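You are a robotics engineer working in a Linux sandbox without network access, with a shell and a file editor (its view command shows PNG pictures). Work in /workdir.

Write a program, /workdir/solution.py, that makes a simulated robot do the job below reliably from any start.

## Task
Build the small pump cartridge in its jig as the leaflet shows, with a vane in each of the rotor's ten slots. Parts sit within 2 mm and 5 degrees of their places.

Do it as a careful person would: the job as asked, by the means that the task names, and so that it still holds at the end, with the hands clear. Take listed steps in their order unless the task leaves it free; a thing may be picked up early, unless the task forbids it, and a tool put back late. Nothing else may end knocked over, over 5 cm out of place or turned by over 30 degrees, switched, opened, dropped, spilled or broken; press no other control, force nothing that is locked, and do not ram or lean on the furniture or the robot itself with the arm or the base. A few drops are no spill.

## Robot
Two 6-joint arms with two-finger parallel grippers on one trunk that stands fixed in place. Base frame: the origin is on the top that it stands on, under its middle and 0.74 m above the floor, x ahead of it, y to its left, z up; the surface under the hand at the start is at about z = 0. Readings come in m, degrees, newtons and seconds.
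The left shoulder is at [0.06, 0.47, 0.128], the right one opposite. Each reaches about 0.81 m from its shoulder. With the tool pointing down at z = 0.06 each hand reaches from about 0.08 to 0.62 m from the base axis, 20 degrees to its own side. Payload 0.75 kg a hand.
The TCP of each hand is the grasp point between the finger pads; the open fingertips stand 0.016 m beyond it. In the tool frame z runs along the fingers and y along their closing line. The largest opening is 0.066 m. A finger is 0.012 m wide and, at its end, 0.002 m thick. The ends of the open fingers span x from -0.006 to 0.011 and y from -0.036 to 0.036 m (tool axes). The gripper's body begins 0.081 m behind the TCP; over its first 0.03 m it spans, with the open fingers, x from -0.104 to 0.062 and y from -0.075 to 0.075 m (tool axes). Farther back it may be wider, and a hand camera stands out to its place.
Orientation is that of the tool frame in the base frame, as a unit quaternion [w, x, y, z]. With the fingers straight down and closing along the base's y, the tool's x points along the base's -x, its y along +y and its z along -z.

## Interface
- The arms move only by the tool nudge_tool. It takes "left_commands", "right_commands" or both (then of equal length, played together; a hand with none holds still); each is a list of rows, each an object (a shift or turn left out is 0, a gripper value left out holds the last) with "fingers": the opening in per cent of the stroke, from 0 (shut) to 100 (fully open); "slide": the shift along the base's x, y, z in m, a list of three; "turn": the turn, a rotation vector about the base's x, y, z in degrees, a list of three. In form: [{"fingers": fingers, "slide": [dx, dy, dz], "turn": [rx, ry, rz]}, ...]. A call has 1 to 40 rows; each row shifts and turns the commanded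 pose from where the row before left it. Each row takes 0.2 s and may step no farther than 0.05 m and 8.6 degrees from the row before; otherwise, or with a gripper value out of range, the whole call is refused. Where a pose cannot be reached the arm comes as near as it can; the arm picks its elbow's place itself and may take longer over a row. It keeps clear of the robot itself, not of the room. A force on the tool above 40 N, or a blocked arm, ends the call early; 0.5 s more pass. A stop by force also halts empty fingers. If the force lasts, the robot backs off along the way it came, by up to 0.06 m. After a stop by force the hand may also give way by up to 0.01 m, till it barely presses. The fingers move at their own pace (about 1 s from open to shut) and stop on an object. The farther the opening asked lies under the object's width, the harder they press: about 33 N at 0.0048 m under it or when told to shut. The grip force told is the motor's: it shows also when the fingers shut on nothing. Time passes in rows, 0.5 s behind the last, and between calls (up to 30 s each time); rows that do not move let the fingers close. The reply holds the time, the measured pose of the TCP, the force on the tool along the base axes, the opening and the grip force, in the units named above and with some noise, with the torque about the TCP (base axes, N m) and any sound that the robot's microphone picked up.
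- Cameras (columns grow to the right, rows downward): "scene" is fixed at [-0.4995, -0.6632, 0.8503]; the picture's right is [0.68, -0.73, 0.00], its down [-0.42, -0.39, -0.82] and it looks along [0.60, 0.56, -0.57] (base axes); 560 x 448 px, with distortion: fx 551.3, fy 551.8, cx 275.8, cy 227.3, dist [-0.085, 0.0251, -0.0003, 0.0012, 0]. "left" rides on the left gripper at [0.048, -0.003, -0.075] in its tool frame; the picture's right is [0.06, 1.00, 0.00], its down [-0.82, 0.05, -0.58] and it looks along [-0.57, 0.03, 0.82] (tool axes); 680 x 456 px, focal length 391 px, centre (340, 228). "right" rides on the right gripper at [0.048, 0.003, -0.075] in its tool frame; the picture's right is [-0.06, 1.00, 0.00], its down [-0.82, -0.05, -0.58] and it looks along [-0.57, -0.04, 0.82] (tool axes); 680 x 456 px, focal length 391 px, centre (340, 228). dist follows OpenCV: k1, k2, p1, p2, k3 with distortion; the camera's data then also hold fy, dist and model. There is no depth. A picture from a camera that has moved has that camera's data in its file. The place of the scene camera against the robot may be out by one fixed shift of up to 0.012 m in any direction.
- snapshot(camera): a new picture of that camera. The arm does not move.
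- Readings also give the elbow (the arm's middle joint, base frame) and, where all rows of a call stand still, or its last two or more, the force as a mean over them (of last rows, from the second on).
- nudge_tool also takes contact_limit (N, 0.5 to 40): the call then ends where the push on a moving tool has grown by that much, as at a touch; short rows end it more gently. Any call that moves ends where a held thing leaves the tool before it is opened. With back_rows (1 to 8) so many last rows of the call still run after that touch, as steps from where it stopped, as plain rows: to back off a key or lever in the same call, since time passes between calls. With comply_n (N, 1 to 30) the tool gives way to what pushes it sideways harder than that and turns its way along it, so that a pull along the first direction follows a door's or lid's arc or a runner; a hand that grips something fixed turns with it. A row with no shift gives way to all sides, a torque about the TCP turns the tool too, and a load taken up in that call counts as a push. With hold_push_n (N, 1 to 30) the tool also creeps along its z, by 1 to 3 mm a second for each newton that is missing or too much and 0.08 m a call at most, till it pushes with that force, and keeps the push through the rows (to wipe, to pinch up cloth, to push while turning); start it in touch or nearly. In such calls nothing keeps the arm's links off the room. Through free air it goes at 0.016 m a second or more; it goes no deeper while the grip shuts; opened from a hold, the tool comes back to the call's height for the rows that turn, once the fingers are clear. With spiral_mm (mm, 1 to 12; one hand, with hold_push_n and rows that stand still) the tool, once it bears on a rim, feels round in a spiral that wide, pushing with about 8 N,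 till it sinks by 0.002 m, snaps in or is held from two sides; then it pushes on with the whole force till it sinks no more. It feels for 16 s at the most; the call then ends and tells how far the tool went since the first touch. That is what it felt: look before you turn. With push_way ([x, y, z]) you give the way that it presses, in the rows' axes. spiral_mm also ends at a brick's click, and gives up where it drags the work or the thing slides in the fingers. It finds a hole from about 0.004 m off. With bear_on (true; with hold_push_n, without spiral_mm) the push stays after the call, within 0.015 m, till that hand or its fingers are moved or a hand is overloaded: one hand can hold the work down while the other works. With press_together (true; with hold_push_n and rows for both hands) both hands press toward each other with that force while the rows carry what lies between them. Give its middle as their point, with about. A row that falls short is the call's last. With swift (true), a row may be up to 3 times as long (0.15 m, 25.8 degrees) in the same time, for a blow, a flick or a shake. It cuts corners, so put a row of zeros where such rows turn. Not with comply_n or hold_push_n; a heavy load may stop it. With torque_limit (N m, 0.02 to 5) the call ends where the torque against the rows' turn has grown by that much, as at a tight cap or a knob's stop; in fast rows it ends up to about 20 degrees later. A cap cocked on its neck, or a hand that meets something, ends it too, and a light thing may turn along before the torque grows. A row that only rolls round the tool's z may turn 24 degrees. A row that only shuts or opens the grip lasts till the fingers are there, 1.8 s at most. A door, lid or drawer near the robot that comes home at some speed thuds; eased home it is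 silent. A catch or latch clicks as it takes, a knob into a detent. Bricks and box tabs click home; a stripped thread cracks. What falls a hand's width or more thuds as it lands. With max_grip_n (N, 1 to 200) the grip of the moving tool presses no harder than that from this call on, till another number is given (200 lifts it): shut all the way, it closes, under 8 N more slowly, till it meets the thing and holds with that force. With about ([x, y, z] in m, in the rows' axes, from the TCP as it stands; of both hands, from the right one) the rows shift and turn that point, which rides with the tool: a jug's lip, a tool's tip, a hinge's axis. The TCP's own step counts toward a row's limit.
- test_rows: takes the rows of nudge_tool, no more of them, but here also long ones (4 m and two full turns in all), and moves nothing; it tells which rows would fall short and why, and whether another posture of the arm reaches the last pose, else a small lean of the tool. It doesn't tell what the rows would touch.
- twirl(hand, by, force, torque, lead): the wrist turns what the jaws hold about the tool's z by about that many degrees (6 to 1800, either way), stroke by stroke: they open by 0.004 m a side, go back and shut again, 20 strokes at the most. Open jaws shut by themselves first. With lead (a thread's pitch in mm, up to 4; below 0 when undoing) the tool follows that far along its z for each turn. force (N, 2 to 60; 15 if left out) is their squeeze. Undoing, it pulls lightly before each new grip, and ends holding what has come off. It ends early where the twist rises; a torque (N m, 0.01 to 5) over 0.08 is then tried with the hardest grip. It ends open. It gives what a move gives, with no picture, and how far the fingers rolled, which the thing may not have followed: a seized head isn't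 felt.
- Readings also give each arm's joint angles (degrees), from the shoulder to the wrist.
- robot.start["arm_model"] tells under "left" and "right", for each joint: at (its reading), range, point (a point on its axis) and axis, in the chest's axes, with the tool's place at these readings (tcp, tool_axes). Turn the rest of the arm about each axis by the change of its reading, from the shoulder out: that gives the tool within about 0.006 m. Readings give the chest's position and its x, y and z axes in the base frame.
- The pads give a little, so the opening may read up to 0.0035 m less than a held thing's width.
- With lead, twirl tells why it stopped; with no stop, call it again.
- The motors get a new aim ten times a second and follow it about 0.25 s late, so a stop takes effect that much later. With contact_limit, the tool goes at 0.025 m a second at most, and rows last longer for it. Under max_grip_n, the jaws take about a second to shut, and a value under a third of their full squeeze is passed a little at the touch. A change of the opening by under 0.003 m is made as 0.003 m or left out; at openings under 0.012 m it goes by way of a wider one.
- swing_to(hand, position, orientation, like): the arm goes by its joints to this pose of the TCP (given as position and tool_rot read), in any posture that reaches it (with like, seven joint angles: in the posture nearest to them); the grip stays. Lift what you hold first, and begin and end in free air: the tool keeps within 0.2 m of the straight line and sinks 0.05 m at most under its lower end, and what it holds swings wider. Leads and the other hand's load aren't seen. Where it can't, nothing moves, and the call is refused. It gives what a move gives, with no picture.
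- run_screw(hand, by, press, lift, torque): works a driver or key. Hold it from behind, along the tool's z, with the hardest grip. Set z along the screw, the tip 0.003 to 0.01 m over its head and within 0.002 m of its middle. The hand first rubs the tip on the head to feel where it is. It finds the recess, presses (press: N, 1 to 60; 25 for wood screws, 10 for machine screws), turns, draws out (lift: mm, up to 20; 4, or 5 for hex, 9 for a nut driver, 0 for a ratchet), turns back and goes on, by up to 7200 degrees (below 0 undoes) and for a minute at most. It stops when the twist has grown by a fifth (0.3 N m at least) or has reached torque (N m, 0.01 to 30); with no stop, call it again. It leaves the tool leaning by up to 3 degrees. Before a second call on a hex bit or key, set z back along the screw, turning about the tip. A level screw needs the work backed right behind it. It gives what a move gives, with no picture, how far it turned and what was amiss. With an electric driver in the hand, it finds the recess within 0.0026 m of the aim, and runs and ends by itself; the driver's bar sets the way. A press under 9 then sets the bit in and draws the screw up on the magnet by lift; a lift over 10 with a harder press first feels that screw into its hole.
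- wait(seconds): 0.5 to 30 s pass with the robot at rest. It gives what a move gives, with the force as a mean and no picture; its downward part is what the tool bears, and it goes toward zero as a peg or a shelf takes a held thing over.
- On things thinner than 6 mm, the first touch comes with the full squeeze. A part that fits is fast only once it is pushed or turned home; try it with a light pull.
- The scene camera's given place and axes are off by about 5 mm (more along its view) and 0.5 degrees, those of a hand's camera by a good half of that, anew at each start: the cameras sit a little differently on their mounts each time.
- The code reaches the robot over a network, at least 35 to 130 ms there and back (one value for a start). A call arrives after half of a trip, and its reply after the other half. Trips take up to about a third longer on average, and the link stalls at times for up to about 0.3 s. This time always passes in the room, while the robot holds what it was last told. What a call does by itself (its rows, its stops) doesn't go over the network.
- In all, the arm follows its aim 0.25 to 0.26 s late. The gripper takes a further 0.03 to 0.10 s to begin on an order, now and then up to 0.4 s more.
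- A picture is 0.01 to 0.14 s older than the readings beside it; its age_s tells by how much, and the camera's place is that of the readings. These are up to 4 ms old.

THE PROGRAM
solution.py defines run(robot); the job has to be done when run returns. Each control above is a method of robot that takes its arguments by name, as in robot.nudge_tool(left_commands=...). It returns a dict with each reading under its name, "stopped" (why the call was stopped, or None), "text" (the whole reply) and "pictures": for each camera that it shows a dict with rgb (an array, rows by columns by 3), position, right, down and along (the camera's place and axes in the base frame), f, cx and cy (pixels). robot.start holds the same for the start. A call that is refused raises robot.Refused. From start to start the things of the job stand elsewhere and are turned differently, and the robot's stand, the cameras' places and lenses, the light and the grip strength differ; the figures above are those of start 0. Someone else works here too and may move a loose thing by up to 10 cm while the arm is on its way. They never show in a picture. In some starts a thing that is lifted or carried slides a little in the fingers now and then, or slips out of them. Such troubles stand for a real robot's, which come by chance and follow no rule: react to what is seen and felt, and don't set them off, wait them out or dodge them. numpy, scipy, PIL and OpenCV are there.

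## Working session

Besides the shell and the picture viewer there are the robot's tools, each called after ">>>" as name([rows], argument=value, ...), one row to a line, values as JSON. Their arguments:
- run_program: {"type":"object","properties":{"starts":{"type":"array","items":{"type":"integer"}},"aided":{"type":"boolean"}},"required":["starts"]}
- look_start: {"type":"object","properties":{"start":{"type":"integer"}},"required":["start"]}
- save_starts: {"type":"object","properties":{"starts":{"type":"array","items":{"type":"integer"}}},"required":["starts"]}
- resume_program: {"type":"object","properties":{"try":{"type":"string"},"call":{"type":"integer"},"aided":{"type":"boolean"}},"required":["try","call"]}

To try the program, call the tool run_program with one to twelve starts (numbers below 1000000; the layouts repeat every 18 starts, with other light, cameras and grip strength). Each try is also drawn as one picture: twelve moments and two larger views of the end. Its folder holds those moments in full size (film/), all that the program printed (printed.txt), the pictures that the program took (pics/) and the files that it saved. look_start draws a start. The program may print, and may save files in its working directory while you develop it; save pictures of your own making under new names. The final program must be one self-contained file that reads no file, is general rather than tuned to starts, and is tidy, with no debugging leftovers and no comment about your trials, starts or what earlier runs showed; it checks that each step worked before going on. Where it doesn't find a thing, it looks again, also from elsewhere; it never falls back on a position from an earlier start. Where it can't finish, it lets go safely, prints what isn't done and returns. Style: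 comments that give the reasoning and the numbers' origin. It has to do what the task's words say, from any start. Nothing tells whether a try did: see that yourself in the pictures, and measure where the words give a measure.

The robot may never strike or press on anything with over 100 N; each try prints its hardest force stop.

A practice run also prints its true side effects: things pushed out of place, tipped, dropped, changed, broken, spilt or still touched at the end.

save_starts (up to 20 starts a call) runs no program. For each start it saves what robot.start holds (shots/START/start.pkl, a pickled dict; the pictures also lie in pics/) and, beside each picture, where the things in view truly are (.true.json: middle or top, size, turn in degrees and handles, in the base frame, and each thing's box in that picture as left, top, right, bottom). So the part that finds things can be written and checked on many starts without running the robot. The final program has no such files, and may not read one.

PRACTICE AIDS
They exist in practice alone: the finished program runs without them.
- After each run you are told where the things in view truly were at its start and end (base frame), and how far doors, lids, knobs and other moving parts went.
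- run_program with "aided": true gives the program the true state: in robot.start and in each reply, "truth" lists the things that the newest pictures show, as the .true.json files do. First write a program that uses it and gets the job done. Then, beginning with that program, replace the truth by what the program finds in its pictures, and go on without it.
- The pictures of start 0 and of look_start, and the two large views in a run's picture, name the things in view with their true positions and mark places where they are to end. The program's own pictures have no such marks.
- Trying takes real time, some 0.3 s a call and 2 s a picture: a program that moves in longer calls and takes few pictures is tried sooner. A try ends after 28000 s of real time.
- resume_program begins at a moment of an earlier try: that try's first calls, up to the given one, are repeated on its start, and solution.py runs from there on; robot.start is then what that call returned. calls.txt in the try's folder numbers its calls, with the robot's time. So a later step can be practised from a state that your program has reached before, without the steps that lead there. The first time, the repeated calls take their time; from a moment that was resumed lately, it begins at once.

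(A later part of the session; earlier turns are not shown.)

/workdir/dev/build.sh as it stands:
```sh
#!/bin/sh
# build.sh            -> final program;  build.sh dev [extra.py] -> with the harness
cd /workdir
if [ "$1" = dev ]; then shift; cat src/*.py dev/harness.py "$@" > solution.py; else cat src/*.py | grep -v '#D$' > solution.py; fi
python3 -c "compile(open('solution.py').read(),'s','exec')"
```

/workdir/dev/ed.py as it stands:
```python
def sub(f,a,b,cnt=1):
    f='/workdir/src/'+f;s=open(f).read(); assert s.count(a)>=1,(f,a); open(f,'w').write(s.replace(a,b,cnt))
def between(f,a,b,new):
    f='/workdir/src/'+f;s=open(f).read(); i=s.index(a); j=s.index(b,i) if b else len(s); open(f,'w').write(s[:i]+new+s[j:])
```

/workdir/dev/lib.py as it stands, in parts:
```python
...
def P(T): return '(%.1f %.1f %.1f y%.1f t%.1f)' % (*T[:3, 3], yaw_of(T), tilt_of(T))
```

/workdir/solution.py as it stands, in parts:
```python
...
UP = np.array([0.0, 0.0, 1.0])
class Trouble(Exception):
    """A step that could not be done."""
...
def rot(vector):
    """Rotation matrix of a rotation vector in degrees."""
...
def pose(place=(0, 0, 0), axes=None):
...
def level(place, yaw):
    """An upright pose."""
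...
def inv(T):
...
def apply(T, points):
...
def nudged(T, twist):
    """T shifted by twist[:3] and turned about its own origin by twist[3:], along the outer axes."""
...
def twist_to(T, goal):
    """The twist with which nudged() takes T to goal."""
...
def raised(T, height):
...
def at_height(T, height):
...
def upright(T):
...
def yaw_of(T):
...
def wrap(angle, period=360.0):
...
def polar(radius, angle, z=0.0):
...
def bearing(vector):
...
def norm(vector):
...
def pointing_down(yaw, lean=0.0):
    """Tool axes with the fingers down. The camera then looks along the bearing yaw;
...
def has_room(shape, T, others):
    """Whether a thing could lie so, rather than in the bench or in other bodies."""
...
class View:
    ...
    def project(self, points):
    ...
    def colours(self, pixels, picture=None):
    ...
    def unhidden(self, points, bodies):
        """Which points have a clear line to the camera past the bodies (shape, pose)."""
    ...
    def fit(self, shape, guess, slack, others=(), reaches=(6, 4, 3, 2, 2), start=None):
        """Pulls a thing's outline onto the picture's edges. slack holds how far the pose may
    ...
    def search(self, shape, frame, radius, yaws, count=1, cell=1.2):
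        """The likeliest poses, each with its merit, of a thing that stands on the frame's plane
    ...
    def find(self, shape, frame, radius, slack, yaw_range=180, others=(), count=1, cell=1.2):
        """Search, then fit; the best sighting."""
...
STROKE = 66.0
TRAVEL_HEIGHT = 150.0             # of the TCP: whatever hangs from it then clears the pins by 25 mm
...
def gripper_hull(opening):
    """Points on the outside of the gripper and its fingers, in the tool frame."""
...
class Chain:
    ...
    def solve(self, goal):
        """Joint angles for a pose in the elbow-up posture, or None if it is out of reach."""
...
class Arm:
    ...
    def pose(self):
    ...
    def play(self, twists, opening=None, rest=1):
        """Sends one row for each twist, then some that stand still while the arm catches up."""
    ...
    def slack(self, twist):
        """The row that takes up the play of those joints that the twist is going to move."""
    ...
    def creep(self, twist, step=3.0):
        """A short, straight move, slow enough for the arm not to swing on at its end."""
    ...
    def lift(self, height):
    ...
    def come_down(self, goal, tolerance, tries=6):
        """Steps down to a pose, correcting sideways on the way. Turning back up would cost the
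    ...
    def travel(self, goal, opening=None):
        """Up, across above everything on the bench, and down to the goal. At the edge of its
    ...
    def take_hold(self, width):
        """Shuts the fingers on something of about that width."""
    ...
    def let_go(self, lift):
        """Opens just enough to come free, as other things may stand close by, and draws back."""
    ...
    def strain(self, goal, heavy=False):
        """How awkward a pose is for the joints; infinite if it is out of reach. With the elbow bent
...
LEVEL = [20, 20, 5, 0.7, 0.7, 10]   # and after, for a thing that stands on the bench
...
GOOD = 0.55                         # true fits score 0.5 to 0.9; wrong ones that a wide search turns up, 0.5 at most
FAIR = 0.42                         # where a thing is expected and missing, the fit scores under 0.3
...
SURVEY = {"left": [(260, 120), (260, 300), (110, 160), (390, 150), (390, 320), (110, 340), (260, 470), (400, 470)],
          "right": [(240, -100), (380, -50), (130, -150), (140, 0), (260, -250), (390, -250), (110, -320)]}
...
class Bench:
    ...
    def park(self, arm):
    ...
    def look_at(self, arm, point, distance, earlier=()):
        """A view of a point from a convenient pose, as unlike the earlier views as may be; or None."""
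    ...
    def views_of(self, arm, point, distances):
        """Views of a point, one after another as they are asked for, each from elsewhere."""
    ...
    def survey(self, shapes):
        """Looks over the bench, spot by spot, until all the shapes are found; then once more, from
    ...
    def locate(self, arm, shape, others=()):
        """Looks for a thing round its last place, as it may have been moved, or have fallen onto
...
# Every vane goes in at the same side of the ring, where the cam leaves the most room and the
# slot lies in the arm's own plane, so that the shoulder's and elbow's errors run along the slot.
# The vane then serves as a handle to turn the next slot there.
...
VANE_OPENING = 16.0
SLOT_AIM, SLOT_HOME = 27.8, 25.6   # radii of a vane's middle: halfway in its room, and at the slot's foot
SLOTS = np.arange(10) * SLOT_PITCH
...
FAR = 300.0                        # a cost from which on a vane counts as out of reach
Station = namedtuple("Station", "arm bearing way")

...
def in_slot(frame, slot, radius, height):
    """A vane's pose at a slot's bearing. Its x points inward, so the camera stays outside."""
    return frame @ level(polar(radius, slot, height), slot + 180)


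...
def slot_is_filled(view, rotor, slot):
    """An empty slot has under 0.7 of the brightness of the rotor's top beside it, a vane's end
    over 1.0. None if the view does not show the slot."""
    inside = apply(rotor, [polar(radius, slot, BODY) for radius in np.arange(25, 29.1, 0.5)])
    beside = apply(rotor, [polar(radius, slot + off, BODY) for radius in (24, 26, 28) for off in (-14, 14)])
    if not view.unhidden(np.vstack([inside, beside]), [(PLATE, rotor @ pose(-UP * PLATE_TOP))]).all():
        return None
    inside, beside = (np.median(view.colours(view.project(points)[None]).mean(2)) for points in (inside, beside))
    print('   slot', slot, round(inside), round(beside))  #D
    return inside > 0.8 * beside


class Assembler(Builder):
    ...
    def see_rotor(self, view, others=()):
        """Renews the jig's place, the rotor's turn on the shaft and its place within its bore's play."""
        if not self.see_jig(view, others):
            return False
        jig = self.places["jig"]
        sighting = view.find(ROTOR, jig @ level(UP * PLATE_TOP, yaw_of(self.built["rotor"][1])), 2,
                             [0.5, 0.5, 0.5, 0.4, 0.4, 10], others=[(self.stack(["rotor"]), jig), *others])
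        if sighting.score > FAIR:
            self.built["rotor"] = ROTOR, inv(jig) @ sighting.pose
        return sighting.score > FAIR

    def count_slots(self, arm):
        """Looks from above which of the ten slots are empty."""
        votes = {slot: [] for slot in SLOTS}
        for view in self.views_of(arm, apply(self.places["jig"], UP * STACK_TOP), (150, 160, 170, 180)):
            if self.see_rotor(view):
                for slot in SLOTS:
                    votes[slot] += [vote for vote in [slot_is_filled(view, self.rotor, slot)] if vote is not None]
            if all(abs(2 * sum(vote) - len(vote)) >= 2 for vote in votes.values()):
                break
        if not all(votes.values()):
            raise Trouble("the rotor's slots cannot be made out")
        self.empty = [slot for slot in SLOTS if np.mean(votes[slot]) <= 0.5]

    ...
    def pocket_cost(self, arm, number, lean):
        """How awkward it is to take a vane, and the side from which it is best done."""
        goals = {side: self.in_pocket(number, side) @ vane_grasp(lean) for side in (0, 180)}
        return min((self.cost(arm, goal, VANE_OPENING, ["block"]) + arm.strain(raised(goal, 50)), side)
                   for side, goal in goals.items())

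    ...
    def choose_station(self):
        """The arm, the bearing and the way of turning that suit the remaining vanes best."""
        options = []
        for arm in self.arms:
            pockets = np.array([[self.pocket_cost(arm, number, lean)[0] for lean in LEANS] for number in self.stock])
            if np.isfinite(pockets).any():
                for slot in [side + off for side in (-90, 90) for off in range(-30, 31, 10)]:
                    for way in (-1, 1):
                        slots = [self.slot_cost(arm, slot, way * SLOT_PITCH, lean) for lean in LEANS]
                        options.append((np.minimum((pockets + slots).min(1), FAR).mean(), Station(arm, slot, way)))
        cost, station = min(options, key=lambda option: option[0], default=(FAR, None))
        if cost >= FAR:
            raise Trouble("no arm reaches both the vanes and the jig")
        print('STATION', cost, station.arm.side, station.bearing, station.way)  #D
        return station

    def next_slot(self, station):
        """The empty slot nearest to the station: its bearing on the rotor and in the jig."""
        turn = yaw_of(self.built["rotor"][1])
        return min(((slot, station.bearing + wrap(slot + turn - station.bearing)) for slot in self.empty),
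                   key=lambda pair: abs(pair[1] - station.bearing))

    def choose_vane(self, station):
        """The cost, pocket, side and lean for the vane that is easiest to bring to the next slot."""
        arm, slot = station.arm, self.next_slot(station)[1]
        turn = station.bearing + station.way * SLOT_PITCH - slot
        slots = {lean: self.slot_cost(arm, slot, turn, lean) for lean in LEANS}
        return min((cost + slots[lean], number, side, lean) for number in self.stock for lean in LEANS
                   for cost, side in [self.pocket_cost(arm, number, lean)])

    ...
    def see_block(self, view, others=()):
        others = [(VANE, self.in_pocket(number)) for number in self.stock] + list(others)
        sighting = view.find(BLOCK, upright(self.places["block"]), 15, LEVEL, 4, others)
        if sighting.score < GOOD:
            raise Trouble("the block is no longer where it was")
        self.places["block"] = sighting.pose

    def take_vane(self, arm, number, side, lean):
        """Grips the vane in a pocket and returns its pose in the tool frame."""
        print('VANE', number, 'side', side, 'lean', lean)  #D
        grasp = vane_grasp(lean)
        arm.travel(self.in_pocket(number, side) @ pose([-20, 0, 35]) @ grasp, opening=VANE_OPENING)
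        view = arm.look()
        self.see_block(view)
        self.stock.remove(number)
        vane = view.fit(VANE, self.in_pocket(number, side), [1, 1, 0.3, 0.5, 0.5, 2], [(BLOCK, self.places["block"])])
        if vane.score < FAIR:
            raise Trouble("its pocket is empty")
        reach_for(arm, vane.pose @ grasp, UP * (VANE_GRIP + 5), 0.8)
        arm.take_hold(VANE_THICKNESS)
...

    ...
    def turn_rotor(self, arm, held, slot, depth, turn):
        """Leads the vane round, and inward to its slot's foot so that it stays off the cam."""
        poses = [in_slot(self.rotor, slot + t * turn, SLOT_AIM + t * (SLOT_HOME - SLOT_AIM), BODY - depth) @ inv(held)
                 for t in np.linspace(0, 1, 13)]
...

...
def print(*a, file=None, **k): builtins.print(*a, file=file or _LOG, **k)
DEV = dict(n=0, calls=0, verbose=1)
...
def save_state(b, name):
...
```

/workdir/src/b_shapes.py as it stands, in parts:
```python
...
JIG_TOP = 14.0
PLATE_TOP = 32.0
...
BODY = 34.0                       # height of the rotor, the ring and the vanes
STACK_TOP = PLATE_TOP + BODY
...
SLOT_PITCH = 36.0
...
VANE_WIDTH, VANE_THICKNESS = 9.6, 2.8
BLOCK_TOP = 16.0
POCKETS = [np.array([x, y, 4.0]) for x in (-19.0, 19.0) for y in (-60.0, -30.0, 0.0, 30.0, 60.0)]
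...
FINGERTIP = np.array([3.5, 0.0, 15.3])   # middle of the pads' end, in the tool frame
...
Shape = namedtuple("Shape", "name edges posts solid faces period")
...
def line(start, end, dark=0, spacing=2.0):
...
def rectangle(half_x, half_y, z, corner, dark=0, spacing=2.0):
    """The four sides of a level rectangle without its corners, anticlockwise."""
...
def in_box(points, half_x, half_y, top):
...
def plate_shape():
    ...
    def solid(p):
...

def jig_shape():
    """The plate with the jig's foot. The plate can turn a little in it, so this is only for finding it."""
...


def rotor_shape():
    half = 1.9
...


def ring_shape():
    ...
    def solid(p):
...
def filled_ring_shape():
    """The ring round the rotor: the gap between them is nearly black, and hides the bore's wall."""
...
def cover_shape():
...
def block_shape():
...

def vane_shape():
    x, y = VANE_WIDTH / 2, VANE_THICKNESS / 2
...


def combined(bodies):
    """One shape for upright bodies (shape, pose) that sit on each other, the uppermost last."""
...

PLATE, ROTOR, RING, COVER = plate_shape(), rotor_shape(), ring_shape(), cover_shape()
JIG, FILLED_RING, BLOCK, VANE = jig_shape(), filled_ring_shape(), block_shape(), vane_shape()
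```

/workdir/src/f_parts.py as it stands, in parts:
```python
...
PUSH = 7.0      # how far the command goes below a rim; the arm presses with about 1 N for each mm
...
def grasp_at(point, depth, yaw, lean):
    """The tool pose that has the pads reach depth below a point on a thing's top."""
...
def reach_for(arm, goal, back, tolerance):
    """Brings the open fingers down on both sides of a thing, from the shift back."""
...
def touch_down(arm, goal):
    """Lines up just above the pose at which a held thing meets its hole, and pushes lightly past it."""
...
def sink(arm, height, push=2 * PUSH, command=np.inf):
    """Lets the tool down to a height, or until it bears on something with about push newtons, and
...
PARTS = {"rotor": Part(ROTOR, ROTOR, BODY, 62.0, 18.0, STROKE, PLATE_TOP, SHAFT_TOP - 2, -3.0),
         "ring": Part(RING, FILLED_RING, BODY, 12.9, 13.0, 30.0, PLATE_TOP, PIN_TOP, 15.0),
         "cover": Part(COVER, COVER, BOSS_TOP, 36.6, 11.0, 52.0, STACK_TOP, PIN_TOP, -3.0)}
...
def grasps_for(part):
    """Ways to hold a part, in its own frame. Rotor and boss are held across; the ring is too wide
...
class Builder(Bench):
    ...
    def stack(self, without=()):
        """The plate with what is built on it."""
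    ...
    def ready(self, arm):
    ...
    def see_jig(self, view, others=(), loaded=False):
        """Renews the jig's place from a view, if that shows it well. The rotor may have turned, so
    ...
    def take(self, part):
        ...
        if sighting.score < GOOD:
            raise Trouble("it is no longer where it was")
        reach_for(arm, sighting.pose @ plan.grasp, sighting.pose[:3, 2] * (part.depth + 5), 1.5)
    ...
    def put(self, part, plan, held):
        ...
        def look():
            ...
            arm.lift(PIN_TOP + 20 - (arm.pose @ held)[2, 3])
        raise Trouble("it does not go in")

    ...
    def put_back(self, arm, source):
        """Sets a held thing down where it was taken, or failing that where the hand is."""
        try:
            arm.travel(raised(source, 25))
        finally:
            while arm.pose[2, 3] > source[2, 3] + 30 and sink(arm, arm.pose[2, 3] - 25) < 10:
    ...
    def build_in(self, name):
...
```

```bash
cd /workdir && mkdir -p old/src_025 && cp src/*.py old/src_025/ && cd dev && python3 - <<'E'
from ed import *
# ---- shapes
between('b_shapes.py','def jig_shape():','def rotor_shape():','''def foot_shape():
    return Shape("foot", rectangle(51.7, 64.7, JIG_TOP, corner=12), [], lambda p: in_box(p, 51.7, 64.7, JIG_TOP),
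                 (JIG_TOP,), 180)


def jig_shape():
    """The plate with the jig's foot. The plate can turn in it, so this is only for finding it."""
    return PLATE._replace(name="jig", edges=np.vstack([PLATE.edges, FOOT.edges[::2]]), faces=(JIG_TOP, PLATE_TOP))


''')
between('b_shapes.py','def vane_shape():','def combined(','''def vane_shape(length, width, top):
    x, y = length / 2, width / 2
    edges = [rectangle(x, y, z, corner=0.4, spacing=0.6) for z in (0, top)]
    edges += [line([i, j, 1], [i, j, top - 1], spacing=1.5) for i in (-x, x) for j in (-y, y)]
    return Shape("vane", np.vstack(edges), [], lambda p: in_box(p, x, y, top), (top,), 180)


''')
between('b_shapes.py','PLATE, ROTOR, RING, COVER =',None,'''PLATE, FOOT, ROTOR, RING, COVER = plate_shape(), foot_shape(), rotor_shape(), ring_shape(), cover_shape()
JIG, FILLED_RING, BLOCK = jig_shape(), filled_ring_shape(), block_shape()
# The fingers close along a vane's y: on its faces, or, where it has to be picked up, on its edges.
VANE = vane_shape(VANE_WIDTH, VANE_THICKNESS, BODY)
EDGEWISE = vane_shape(VANE_THICKNESS, VANE_WIDTH, BODY)
LYING = vane_shape(BODY, VANE_WIDTH, VANE_THICKNESS)
''')
# ---- squaring up
open('/workdir/src/f_parts.py','a').write('''
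    def turn_stack(self, arm, turn):
        """Turns the plate with all that is on it, by the cover's boss."""
        cover = PARTS["cover"]
        grasps = [(pose(UP * cover.seat) @ grasp, cost) for grasp, cost in grasps_for(cover)]
        grasp = min(grasps, key=lambda pair: pair[1] + self.cost(arm, arm.jig @ pair[0], cover.opening, ["jig"]))[0]
        arm.travel(raised(arm.jig @ grasp, cover.depth + 35), opening=cover.opening)
        self.see_jig(arm.look())
        reach_for(arm, arm.jig @ grasp, UP * (cover.depth + 5), 1.0)
        arm.take_hold(cover.width)
        plate, goal = inv(arm.pose) @ arm.jig, arm.jig @ level((0, 0, 0), turn)
        for _ in range(5):
            arm.creep(twist_to(arm.pose, goal @ inv(plate)) * [1, 1, 0, 0, 0, 1], step=1.5)
            print('turned', twist_to(goal, arm.pose @ plate), arm.force)  #D
            if abs(yaw_of(inv(goal) @ arm.pose @ plate)) < 0.5:
                break
        arm.jig = self.places["jig"] = goal
        arm.let_go(45)

    def square_up(self):
        """The plate turns freely in its jig, and a part that goes onto the pins may take it round
        by some degrees. From 2 degrees on it is turned back."""
        arm = self.active
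        for view in self.views_of(arm, apply(arm.jig, UP * PLATE_TOP), (200, 220) * 4):
            if not self.see_jig(view):
                continue
            foot = view.find(FOOT, arm.jig, 3, [1, 1, 1, 0.3, 0.3, 10], 25, [(self.stack(), arm.jig)])
            if foot.score > FAIR and foot.seen >= 30:
                turn = yaw_of(inv(arm.jig) @ foot.pose)
                print('SQUARE', round(turn, 1))  #D
                if abs(turn) < 2:
                    return
                try:
                    self.turn_stack(arm, turn)
                except Trouble as trouble:
                    print(f"The plate: {trouble}.")
                    arm.let_go(45)
        raise Trouble("the plate is not seen to stand square in its jig")
''')
sub('f_parts.py','''            arm.travel(raised(source, 25))
        finally:''','''            arm.travel(raised(source, 30))
            arm.come_down(raised(source, 15), 0.6)
        finally:''')
E
cat > /workdir/src/g_vanes.py <<'E'


# ---------------------------------------------------------------- the vanes
# Every vane goes in at the same side of the ring, where the cam leaves the most room and the
# slot lies in the arm's own plane, so that the shoulder's and elbow's errors run along the slot.
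# The vane then serves as a handle to turn the next slot there.

VANE_GRIP = 8.0                    # how far the pads reach down a vane
VANE_OPENING = 16.0
SLOT_AIM, SLOT_HOME = 27.8, 25.6   # radii of a vane's middle: halfway in its room, and at the slot's foot
SLOTS = np.arange(10) * SLOT_PITCH
# Its camera sees a held vane along the pads, and so cannot tell whether it has turned between them.
# Where it does not go in, its end is taken to lie off by these amounts in turn; a slot has 4 mm to spare.
GUESSES = (0, 0, -2.5, 2.5, 0, -5.5, 5.5, -2.5, 2.5, -8.5, 8.5)
LEANS = (-22, -15, -28, -34, -41, -47, -8, 0)   # leaning back, the camera sees under the fingers and the arm reaches farther
FAR = 300.0                        # a cost from which on a vane counts as out of reach
Station = namedtuple("Station", "arm bearing way")


def vane_grasp(lean):
    return grasp_at(UP * BODY, VANE_GRIP, 0, lean)


def in_slot(frame, slot, radius, height):
    """A vane's pose at a slot's bearing. Its x points inward, so the camera stays outside."""
    return frame @ level(polar(radius, slot, height), slot + 180)


def as_gripped(arm, grasp, seen):
    """A vane's pose in the tool frame. The pads set its plane; only its place and turn in that
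    plane are as they were seen."""
    offset = twist_to(np.eye(4), grasp @ inv(arm.pose) @ seen)
    return inv(grasp) @ nudged(np.eye(4), offset * [1, 0, 1, 0, 1, 0])


def feed(arm, shape, held, mouth, see, deepest=BODY):
    """Lowers a held vane into an opening until the fingertips are 5 mm above it; let go, it slides
    the rest. mouth() is the pose in which it meets the opening, and see(view, others) renews that.
    The push is too light to turn it between the pads, so it has gone in if the hand gets down.
    Returns its pose in the tool frame and how deep it is."""
    for guess in GUESSES:
        hover = raised(mouth(), 10) @ inv(held)
        if norm(twist_to(arm.pose, hover)) > 20:
            arm.travel(raised(hover, 12))
        arm.come_down(hover, 2.0, tries=2)
        view = arm.look()
        vane = view.fit(shape, view.tool @ held, [0.03, 0.4, 0.03, 0.7, 0.05, 0.5])
        print('held', guess, twist_to(np.eye(4), inv(view.tool @ held) @ vane.pose))  #D
        seen = inv(view.tool) @ vane.pose if vane.score > FAIR else held
        if see(view, [(shape, view.tool @ seen)]):
            seen = seen @ pose([guess, 0, 0])
            goal = mouth() @ inv(seen)
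            depth = min(deepest, apply(goal, gripper_hull(0))[:, 2].min() - mouth()[2, 3] - 5)
            touch_down(arm, goal)
            if sink(arm, goal[2, 3] - depth, PUSH, goal[2, 3] - PUSH) < 4:
                return seen, depth
        arm.lift(14 + (mouth() - arm.pose @ held)[2, 3])
    raise Trouble("it does not go in")


def slot_is_filled(view, rotor, slot):
    """An empty slot has under 0.7 of the brightness of the rotor's top beside it, a vane's end
    over 1.0. None if the view does not show the slot."""
    inside = apply(rotor, [polar(radius, slot, BODY) for radius in np.arange(25, 29.1, 0.5)])
    beside = apply(rotor, [polar(radius, slot + off, BODY) for radius in (24, 26, 28) for off in (-14, 14)])
    if not view.unhidden(np.vstack([inside, beside]), [(PLATE, rotor @ pose(-UP * PLATE_TOP))]).all():
        return None
    inside, beside = (np.median(view.colours(view.project(points)[None]).mean(2)) for points in (inside, beside))
    print('   slot', slot, round(inside), round(beside))  #D
    return inside > 0.8 * beside


class VaneFitter(Builder):
    """Also brings the vanes from their block into the rotor's slots."""

    def __init__(self, robot):
        super().__init__(robot)
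        self.stock = set(range(len(POCKETS)))   # the pockets that hold a vane
        self.empty = list(SLOTS)                # bearings of the empty slots, on the rotor

    @property
    def rotor(self):
        return self.places["jig"] @ self.built["rotor"][1]

    def in_pocket(self, number, side=0):
        return self.places["block"] @ level(POCKETS[number], side)

    # ------------------------------------------------------------ taking stock

    def see_rotor(self, view, others=()):
        """Renews the jig's place, the rotor's turn on the shaft and its place within its bore's play."""
        if not self.see_jig(view, others):
            return False
        jig = self.places["jig"]
        sighting = view.find(ROTOR, jig @ level(UP * PLATE_TOP, yaw_of(self.built["rotor"][1])), 2,
                             [0.5, 0.5, 0.5, 0.4, 0.4, 10], others=[(self.stack(["rotor"]), jig), *others])
        if sighting.score > FAIR:
            self.built["rotor"] = ROTOR, inv(jig) @ sighting.pose
        return sighting.score > FAIR

    def see_block(self, view, others=()):
        """Renews the block's place, if the view shows it about where it was."""
        others = [(VANE, self.in_pocket(number)) for number in self.stock] + list(others)
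        sighting = view.find(BLOCK, upright(self.places["block"]), 15, LEVEL, 4, others)
        if sighting.score > GOOD:
            self.places["block"] = sighting.pose
        return sighting.score > GOOD

    def count_slots(self, arm):
        """Looks from above which of the ten slots are empty."""
        votes = {slot: [] for slot in SLOTS}
        for view in self.views_of(arm, apply(self.places["jig"], UP * STACK_TOP), (150, 160, 170, 180)):
            if self.see_rotor(view):
                for slot in SLOTS:
                    votes[slot] += [vote for vote in [slot_is_filled(view, self.rotor, slot)] if vote is not None]
            if all(abs(2 * sum(vote) - len(vote)) >= 2 for vote in votes.values()):
                break
        if not all(votes.values()):
            raise Trouble("the rotor's slots cannot be made out")
        self.empty = [slot for slot in SLOTS if np.mean(votes[slot]) <= 0.5]

    def count_pockets(self, arm):
        """Finds the block and looks which pockets hold a vane: its outline scores over 0.35 at a
        full one and under 0.25 at an empty one."""
        self.locate(arm, BLOCK)
        unknown = set(range(len(POCKETS)))
        for view in self.views_of(arm, apply(self.places["block"], UP * BLOCK_TOP), (200, 220, 200)):
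            if self.see_block(view):
                for number in sorted(unknown):
                    vane = view.fit(VANE, self.in_pocket(number), [0.5, 0.5, 0.3, 0.5, 0.5, 2],
                                    [(BLOCK, self.places["block"])], (3, 2, 2))
                    if vane.seen >= 60:
                        unknown.remove(number)
                        self.stock = self.stock | {number} if vane.score > 0.3 else self.stock - {number}
            if not unknown:
                break
        print('STOCK', sorted(self.stock), 'unknown', unknown)  #D

    # ------------------------------------------------------------ planning

    def pocket_cost(self, arm, number, lean):
        """How awkward it is to take a vane, and the side from which it is best done."""
        goals = {side: self.in_pocket(number, side) @ vane_grasp(lean) for side in (0, 180)}
        return min((self.cost(arm, goal, VANE_OPENING, ["block"]) + arm.strain(raised(goal, 50)), side)
                   for side, goal in goals.items())

    def slot_cost(self, arm, slot, turn, lean):
        jig = self.places["jig"]
        entry = in_slot(jig, slot, SLOT_AIM, STACK_TOP + 20) @ vane_grasp(lean)
        end = in_slot(jig, slot + turn, SLOT_HOME, STACK_TOP - 10) @ vane_grasp(lean)
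        cost = sum(self.cost(arm, T, VANE_OPENING, ["jig"]) for T in (entry, end))
        if cost == np.inf or abs(arm.chain.solve(entry) - arm.chain.solve(end)).max() > 180:
            return np.inf
        askew = wrap(yaw_of(jig) + slot - bearing(arm.chain.shoulder - jig[:3, 3]), 180)
        return cost + 0.3 * abs(askew) + 0.3 * abs(wrap(slot - 90, 180)) + 0.3 * abs(lean - LEANS[0])

    def choose_station(self):
        """The arm, the bearing and the way of turning that suit the remaining vanes best."""
        options = []
        for arm in self.arms:
            pockets = np.array([[self.pocket_cost(arm, number, lean)[0] for lean in LEANS]
                                for number in self.stock or range(len(POCKETS))])
            if np.isfinite(pockets).any():
                for slot in [side + off for side in (-90, 90) for off in range(-30, 31, 10)]:
                    for way in (-1, 1):
                        slots = [self.slot_cost(arm, slot, way * SLOT_PITCH, lean) for lean in LEANS]
                        options.append((np.minimum((pockets + slots).min(1), FAR).mean(), Station(arm, slot, way)))
        cost, station = min(options, key=lambda option: option[0], default=(FAR, None))
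        if cost >= FAR:
            raise Trouble("no arm reaches both the vanes and the jig")
        print('STATION', cost, station.arm.side, station.bearing, station.way)  #D
        return station

    def next_slot(self, station):
        """The empty slot nearest to the station: its bearing on the rotor and in the jig."""
        turn = yaw_of(self.built["rotor"][1])
        return min(((slot, station.bearing + wrap(slot + turn - station.bearing)) for slot in self.empty),
                   key=lambda pair: abs(pair[1] - station.bearing))

    def choose_vane(self, station):
        """The cost, pocket, side and lean for the vane that is easiest to bring to the next slot."""
        arm, slot = station.arm, self.next_slot(station)[1]
        turn = station.bearing + station.way * SLOT_PITCH - slot
        slots = {lean: self.slot_cost(arm, slot, turn, lean) for lean in LEANS}
        return min((cost + slots[lean], number, side, lean) for number in self.stock for lean in LEANS
                   for cost, side in [self.pocket_cost(arm, number, lean)])

    # ------------------------------------------------------------ one vane

    def take_vane(self, arm, number, side, lean):
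        """Grips the vane in a pocket and returns its pose in the tool frame."""
        print('VANE', number, 'side', side, 'lean', lean)  #D
        grasp = vane_grasp(lean)
        arm.travel(self.in_pocket(number, side) @ pose([-20, 0, 35]) @ grasp, opening=VANE_OPENING)
        view = arm.look()
        if not self.see_block(view):
            raise Trouble("the block is no longer where it was")
        self.stock.remove(number)
        vane = view.fit(VANE, self.in_pocket(number, side), [1, 1, 0.3, 0.5, 0.5, 2], [(BLOCK, self.places["block"])])
        if vane.score < FAIR:
            raise Trouble("its pocket is empty")
        reach_for(arm, vane.pose @ grasp, UP * (VANE_GRIP + 5), 0.8)
        arm.take_hold(VANE_THICKNESS)
        return as_gripped(arm, grasp, vane.pose)

    def turn_rotor(self, arm, held, slot, depth, turn):
        """Leads the vane round, and inward to its slot's foot so that it stays off the cam."""
        poses = [in_slot(self.rotor, slot + t * turn, SLOT_AIM + t * (SLOT_HOME - SLOT_AIM), BODY - depth) @ inv(held)
                 for t in np.linspace(0, 1, 13)]
        twists = [twist_to(a, b) for a, b in zip(poses, poses[1:])]
        arm.play([arm.slack(twists[0])] + twists)
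        print('turned', twist_to(np.eye(4), inv(poses[-1] @ held) @ arm.pose @ held), arm.force)  #D
        # Friction keeps the arm about 2 mm short of its command.
        home = in_slot(self.rotor, slot + turn, SLOT_HOME - 2, BODY - depth)
        arm.creep(twist_to(arm.pose, home @ inv(held)) * [1, 1, 0, 0, 0, 1], step=1.5)
        print('turned', twist_to(np.eye(4), inv(poses[-1] @ held) @ arm.pose @ held), arm.force)  #D
        self.built["rotor"] = ROTOR, self.built["rotor"][1] @ level((0, 0, 0), turn)

    def fit_vane(self, station, number, side, lean):
        """Brings the vane from a pocket into the next slot and turns the rotor on with it."""
        arm = station.arm
        held = self.take_vane(arm, number, side, lean)
        source = arm.pose
        try:
            arm.lift(35)
            held, depth = feed(arm, VANE, held, lambda: in_slot(self.rotor, self.next_slot(station)[0], SLOT_AIM, BODY),
                               self.see_rotor)
        except Trouble:
            if arm.holding:
                self.put_back(arm, source)
            raise
        slot, there = self.next_slot(station)
        self.turn_rotor(arm, held, slot, depth, station.bearing + station.way * SLOT_PITCH - there)
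        arm.let_go(30)
        view = arm.look()
        if self.see_rotor(view) and slot_is_filled(view, self.rotor, slot):
            self.empty.remove(slot)
        else:
            self.count_slots(arm)
E
cat > /workdir/src/h_strays.py <<'E'


# ---------------------------------------------------------------- a vane that has fallen
# It lies flat and can only be taken by its edges. Taken near one end with the hand leaning far
# back, it hangs upright once the hand has tipped forward by a right angle; it is then stood in a
# pocket. Where there is no room for leaning, it is first taken from above and laid somewhere clear.

EDGE_OPENING = 20.0
FLAT_LEANS = (-52, -45, -38)       # any flatter, and the camera would touch the bench
ON_END = pose([BODY / 2, 0, VANE_THICKNESS / 2], rot([0, -90, 0]))   # EDGEWISE's frame in that of LYING
ROOMY = 40.0                       # up to this cost, the gripper passes everything by 5 mm or more
ON_ITS_BED = [10, 10, 2, 1, 2, 10]
CLEARINGS = [level((x, y, 0), yaw) for x in range(140, 341, 50) for y in range(-300, 301, 50) for yaw in range(0, 360, 45)]


def edge_grasp(lean, along=-10.0):
    """Has the pads' lowest corner that far along a lying vane, on what it lies on."""
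    axes = pointing_down(0, lean)
    return pose([along, 0, 0] - axes @ (FINGERTIP + [5, 0, 0]), axes)


def both_ends(lying):
    return lying, lying @ level((0, 0, 0), 180)


class Assembler(VaneFitter):
    """Also picks up fallen vanes, and sees to it that every slot ends up filled."""

    def bodies(self):
        jig = self.places["jig"]
        return [(self.stack(), jig), (FOOT, jig), (BLOCK, self.places["block"]),
                *((VANE, self.in_pocket(number)) for number in self.stock)]

    def find_stray(self, points):
        """The pose of a vane that lies flat near one of the points, or None. So small an outline
        also fits on other things, so it has to show again in a close view from elsewhere."""
        for point in points:
            arm = min(self.arms, key=lambda arm: norm((point - arm.chain.shoulder)[:2]) - 150 * (arm is self.active))
            self.ready(arm)
            for view in self.views_of(arm, point, (220, 250)):
                jig, block, others = self.places["jig"], self.places["block"], self.bodies()
                beds = [(raised(jig, STACK_TOP), 44), (raised(jig, JIG_TOP), 70), (raised(block, BLOCK_TOP), 75),
                        (level((*point[:2], jig[2, 3]), 0), 170)]
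                sightings = [view.fit(LYING, guess, ON_ITS_BED, others) for bed, radius in beds
                             for _, guess in view.search(LYING, upright(bed), radius, np.arange(0, 180, 6), 4, 1.0)]
                sightings = [s for s in sightings if s.score > FAIR and s.seen > 60 and has_room(LYING, s.pose, others)]
                for sighting in sorted(sightings, key=lambda s: -s.score)[:2]:
                    print('STRAY?', P(sighting.pose), sighting.score)  #D
                    close = self.look_at(arm, sighting.pose[:3, 3], 160, [view])
                    if close is not None:
                        sighting = close.find(LYING, upright(sighting.pose), 8, ON_ITS_BED, 8, others)
                        if sighting.score > GOOD and sighting.seen > 60:
                            return upright(sighting.pose)
        return None

    def pick_up(self, arm, lying, grasp):
        """Takes a lying vane with the fingertips resting lightly beside it. Returns its pose in the tool frame."""
        others = self.bodies()
        self.ready(arm)
        arm.travel(lying @ pose([-15, 0, 40]) @ grasp, opening=EDGE_OPENING)
        sighting = arm.look().find(LYING, lying, 30, ON_ITS_BED, 8, others, count=3)
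        if sighting.score < FAIR:
            raise Trouble("it is no longer where it was")
        lying = upright(sighting.pose)
        arm.come_down(raised(lying @ grasp, 12), 1.5)
        touch_down(arm, lying @ grasp)
        arm.take_hold(VANE_WIDTH)
        print('picked', twist_to(lying @ grasp, arm.pose), arm.opening, arm.force)  #D
        # The fingertips rest on what it lies on, which tells its height better than the picture.
        held = as_gripped(arm, grasp, raised(lying, (arm.pose - lying @ grasp)[2, 3]))
        arm.lift(45)
        return held

    def free_pocket(self, arm, lean):
        """The cost, number and side of the pocket that best takes a vane picked up with that lean."""
        grasp = inv(ON_END) @ edge_grasp(lean)
        return min((self.cost(arm, self.in_pocket(number, side) @ grasp, EDGE_OPENING, ["block"])
                    + arm.strain(at_height(self.in_pocket(number, side) @ grasp, TRAVEL_HEIGHT))
                    + self.pocket_cost(arm, number, LEANS[3])[0], number, side)
                   for number in set(range(len(POCKETS))) - self.stock for side in (-90, 90))

    def move_clear(self, lying, stander, lean):
        """Lays a vane where the arm that is to stand it up has room to lean."""
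        def crowding(goal):
            tips = apply(goal, [[x, y, z] for x in (-3, 3, 10) for y in (-14, -10, 10, 14) for z in (8, 13)])
            return sum(shape.solid(apply(inv(T), tips)).sum() for shape, T in self.bodies())
        grasps = [(arm, end, edge_grasp(steep, along)) for arm in self.arms for end in both_ends(lying)
                  for steep in (0, -20) for along in (-5, -14, 4)]
        arm, lying, grasp = min(grasps, key=lambda g: self.cost(g[0], g[1] @ g[2], EDGE_OPENING, ["jig", "block"])
                                + 20 * crowding(g[1] @ g[2]))
        spots = [(cost + self.cost(arm, end @ grasp, EDGE_OPENING) + 0.02 * norm((end - lying)[:3, 3]), end)
                 for spot in CLEARINGS for cost in [self.cost(stander, spot @ edge_grasp(lean), STROKE)] if cost < ROOMY / 2
                 for end in both_ends(spot)]
        cost, spot = min(spots, key=lambda pair: pair[0], default=(np.inf, None))
        if cost > ROOMY:
            raise Trouble("there is no clear place for it within reach")
        print('CLEAR', arm.side, P(spot), cost)  #D
        self.pick_up(arm, lying, grasp)
        self.put_back(arm, raised(spot, arm.jig[2, 3] - 2) @ grasp)
        arm.let_go(40)
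        return spot[:3, 3]

    def rescue(self, arm, lying):
        """Brings a lying vane back into the block."""
        pockets = {lean: self.free_pocket(arm, lean) for lean in FLAT_LEANS}
        for _ in range(2):
            cost, lean, end = min(((self.cost(arm, end @ edge_grasp(lean), EDGE_OPENING), lean, end)
                                   for lean in FLAT_LEANS for end in both_ends(lying)),
                                  key=lambda option: option[0] + pockets[option[1]][0])
            print('RESCUE', P(end), cost, lean, pockets)  #D
            if cost < ROOMY:
                break
            lying = self.find_stray([self.move_clear(lying, arm, min(pockets, key=pockets.get))])
            if lying is None:
                raise Trouble("it does not lie where it was laid")
        _, number, side = pockets[lean]
        held = self.pick_up(arm, end, edge_grasp(lean)) @ ON_END
        feed(arm, EDGEWISE, held, lambda: raised(self.in_pocket(number, side), BLOCK_TOP - POCKETS[number][2]),
             self.see_block, deepest=10)
        arm.let_go(30)
        self.stock.add(number)

    def fill_slots(self, mishaps):
        """Takes stock, picks up what lies near the mishaps' places, and fits the vanes at hand."""
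        arm = self.choose_station().arm
        self.ready(arm)
        self.count_pockets(arm)
        self.count_slots(arm)
        if self.empty and not self.stock:
            mishaps = mishaps + [np.array([x, y, 0.0]) for spots in SURVEY.values() for x, y in spots]
        if len(self.stock) < len(POCKETS):
            lying = self.find_stray(mishaps)
            if lying is not None:
                self.rescue(arm, lying)
                self.count_slots(arm)
        station = self.choose_station()
        self.ready(station.arm)
        while self.empty and self.stock:
            cost, *choice = self.choose_vane(station)
            if cost >= FAR:
                raise Trouble("the next one has to be taken in another way")
            self.fit_vane(station, *choice)
        self.count_slots(station.arm)
        print('EMPTY', self.empty)  #D
        if self.empty:
            raise Trouble(f"{len(self.empty)} of the slots are still empty")

    def fit_vanes(self):
        mishaps = []
        for _ in range(12):
            try:
                return self.fill_slots(mishaps)
            except Trouble as trouble:
                print(f"The vanes: {trouble}.")
            mishaps = [self.active.pose[:3, 3] * [1, 1, 0]]
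            self.active.let_go(40)
        raise Trouble(f"{len(self.empty)} of the slots could not be filled")
E
cat > /workdir/src/i_run.py <<'E'


# ---------------------------------------------------------------- the job

def run(robot):
    """The leaflet's steps in their order; its first, the plate, is in the jig already."""
    cell = Assembler(robot)
    steps = [("finding the parts", lambda: cell.survey([JIG, ROTOR, RING, COVER, BLOCK])),
             ("the rotor", lambda: cell.build_in("rotor")),
             ("the cam ring", lambda: cell.build_in("ring")),
             ("the vanes", cell.fit_vanes),
             ("the cover", lambda: cell.build_in("cover")),
             ("setting the plate square", cell.square_up)]
    try:
        while steps:
            steps[0][1]()
            del steps[0]
        print("The pump cartridge is built.")
    except Trouble as trouble:
        print(f"Not done: {', '.join(name for name, _ in steps)}, as {trouble}.")
    for arm in cell.arms:
        try:
            cell.park(arm)
        except Trouble as trouble:
            print(f"Not done: drawing the {arm.side} hand back, as {trouble}.")
E
cd /workdir && sed -i 's/^\(from lib\|for _f in sorted\).*glob.glob(.\/workdir\/src\/\[a-y\]_\*.py.)/&/' dev/lib.py && cat > dev/x7.py <<'E'

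_bi,_fv,_sv=Assembler.build_in,Assembler.fit_vanes,Assembler.survey
def _build_in(self,name):
    DEV['b']=self;_bi(self,name)
    if name=='ring': self.active.play([]);save_state(self,'ringed')
    if name=='cover': self.active.play([]);save_state(self,'covered')
def _fit_vanes(self): _fv(self);self.active.play([]);save_state(self,'vaned')
def _survey(self,shapes):
    DEV['b']=self;DEV['verbose']=0;_sv(self,shapes);DEV['verbose']=1;print({k:P(v) for k,v in self.places.items() if 'base' not in k})
Assembler.build_in,Assembler.fit_vanes,Assembler.survey=_build_in,_fit_vanes,_survey
_run=run
def run(robot):
    try: _run(robot);print('DONE time',DEV['b'].active.reply['time_s'],time.process_time())
    except Exception: print(traceback.format_exc())
E
sed -i "s/EMPTY\\\\|^The /EMPTY\\\\|^Not done\\\\|^SQUARE\\\\|^RESCUE\\\\|^CLEAR\\\\|^The /" dev/sum.sh; cat dev/sum.sh; dev/build.sh dev dev/x7.py; wc -l solution.py
```

```text
#!/bin/sh
for d in /workdir/runs/$1_start*; do echo "== $(basename $d) $(grep -c '!!' $d/log.txt) stops, $(grep -c '^VANE' $d/log.txt) picks, $(grep -c '  entry' $d/log.txt) entries"; grep -h 'left the tool\|^DROP\|^TRUTH\|EMPTY\|^Not done\|^SQUARE\|^RESCUE\|^CLEAR\|^The \|^A vane\|DONE\|Trouble\|Slip\|Error\|Stopped\|STATION' $d/log.txt | grep -v 'raise ' | cut -c1-150 | uniq -c | cut -c6-; done
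1793 solution.py
```

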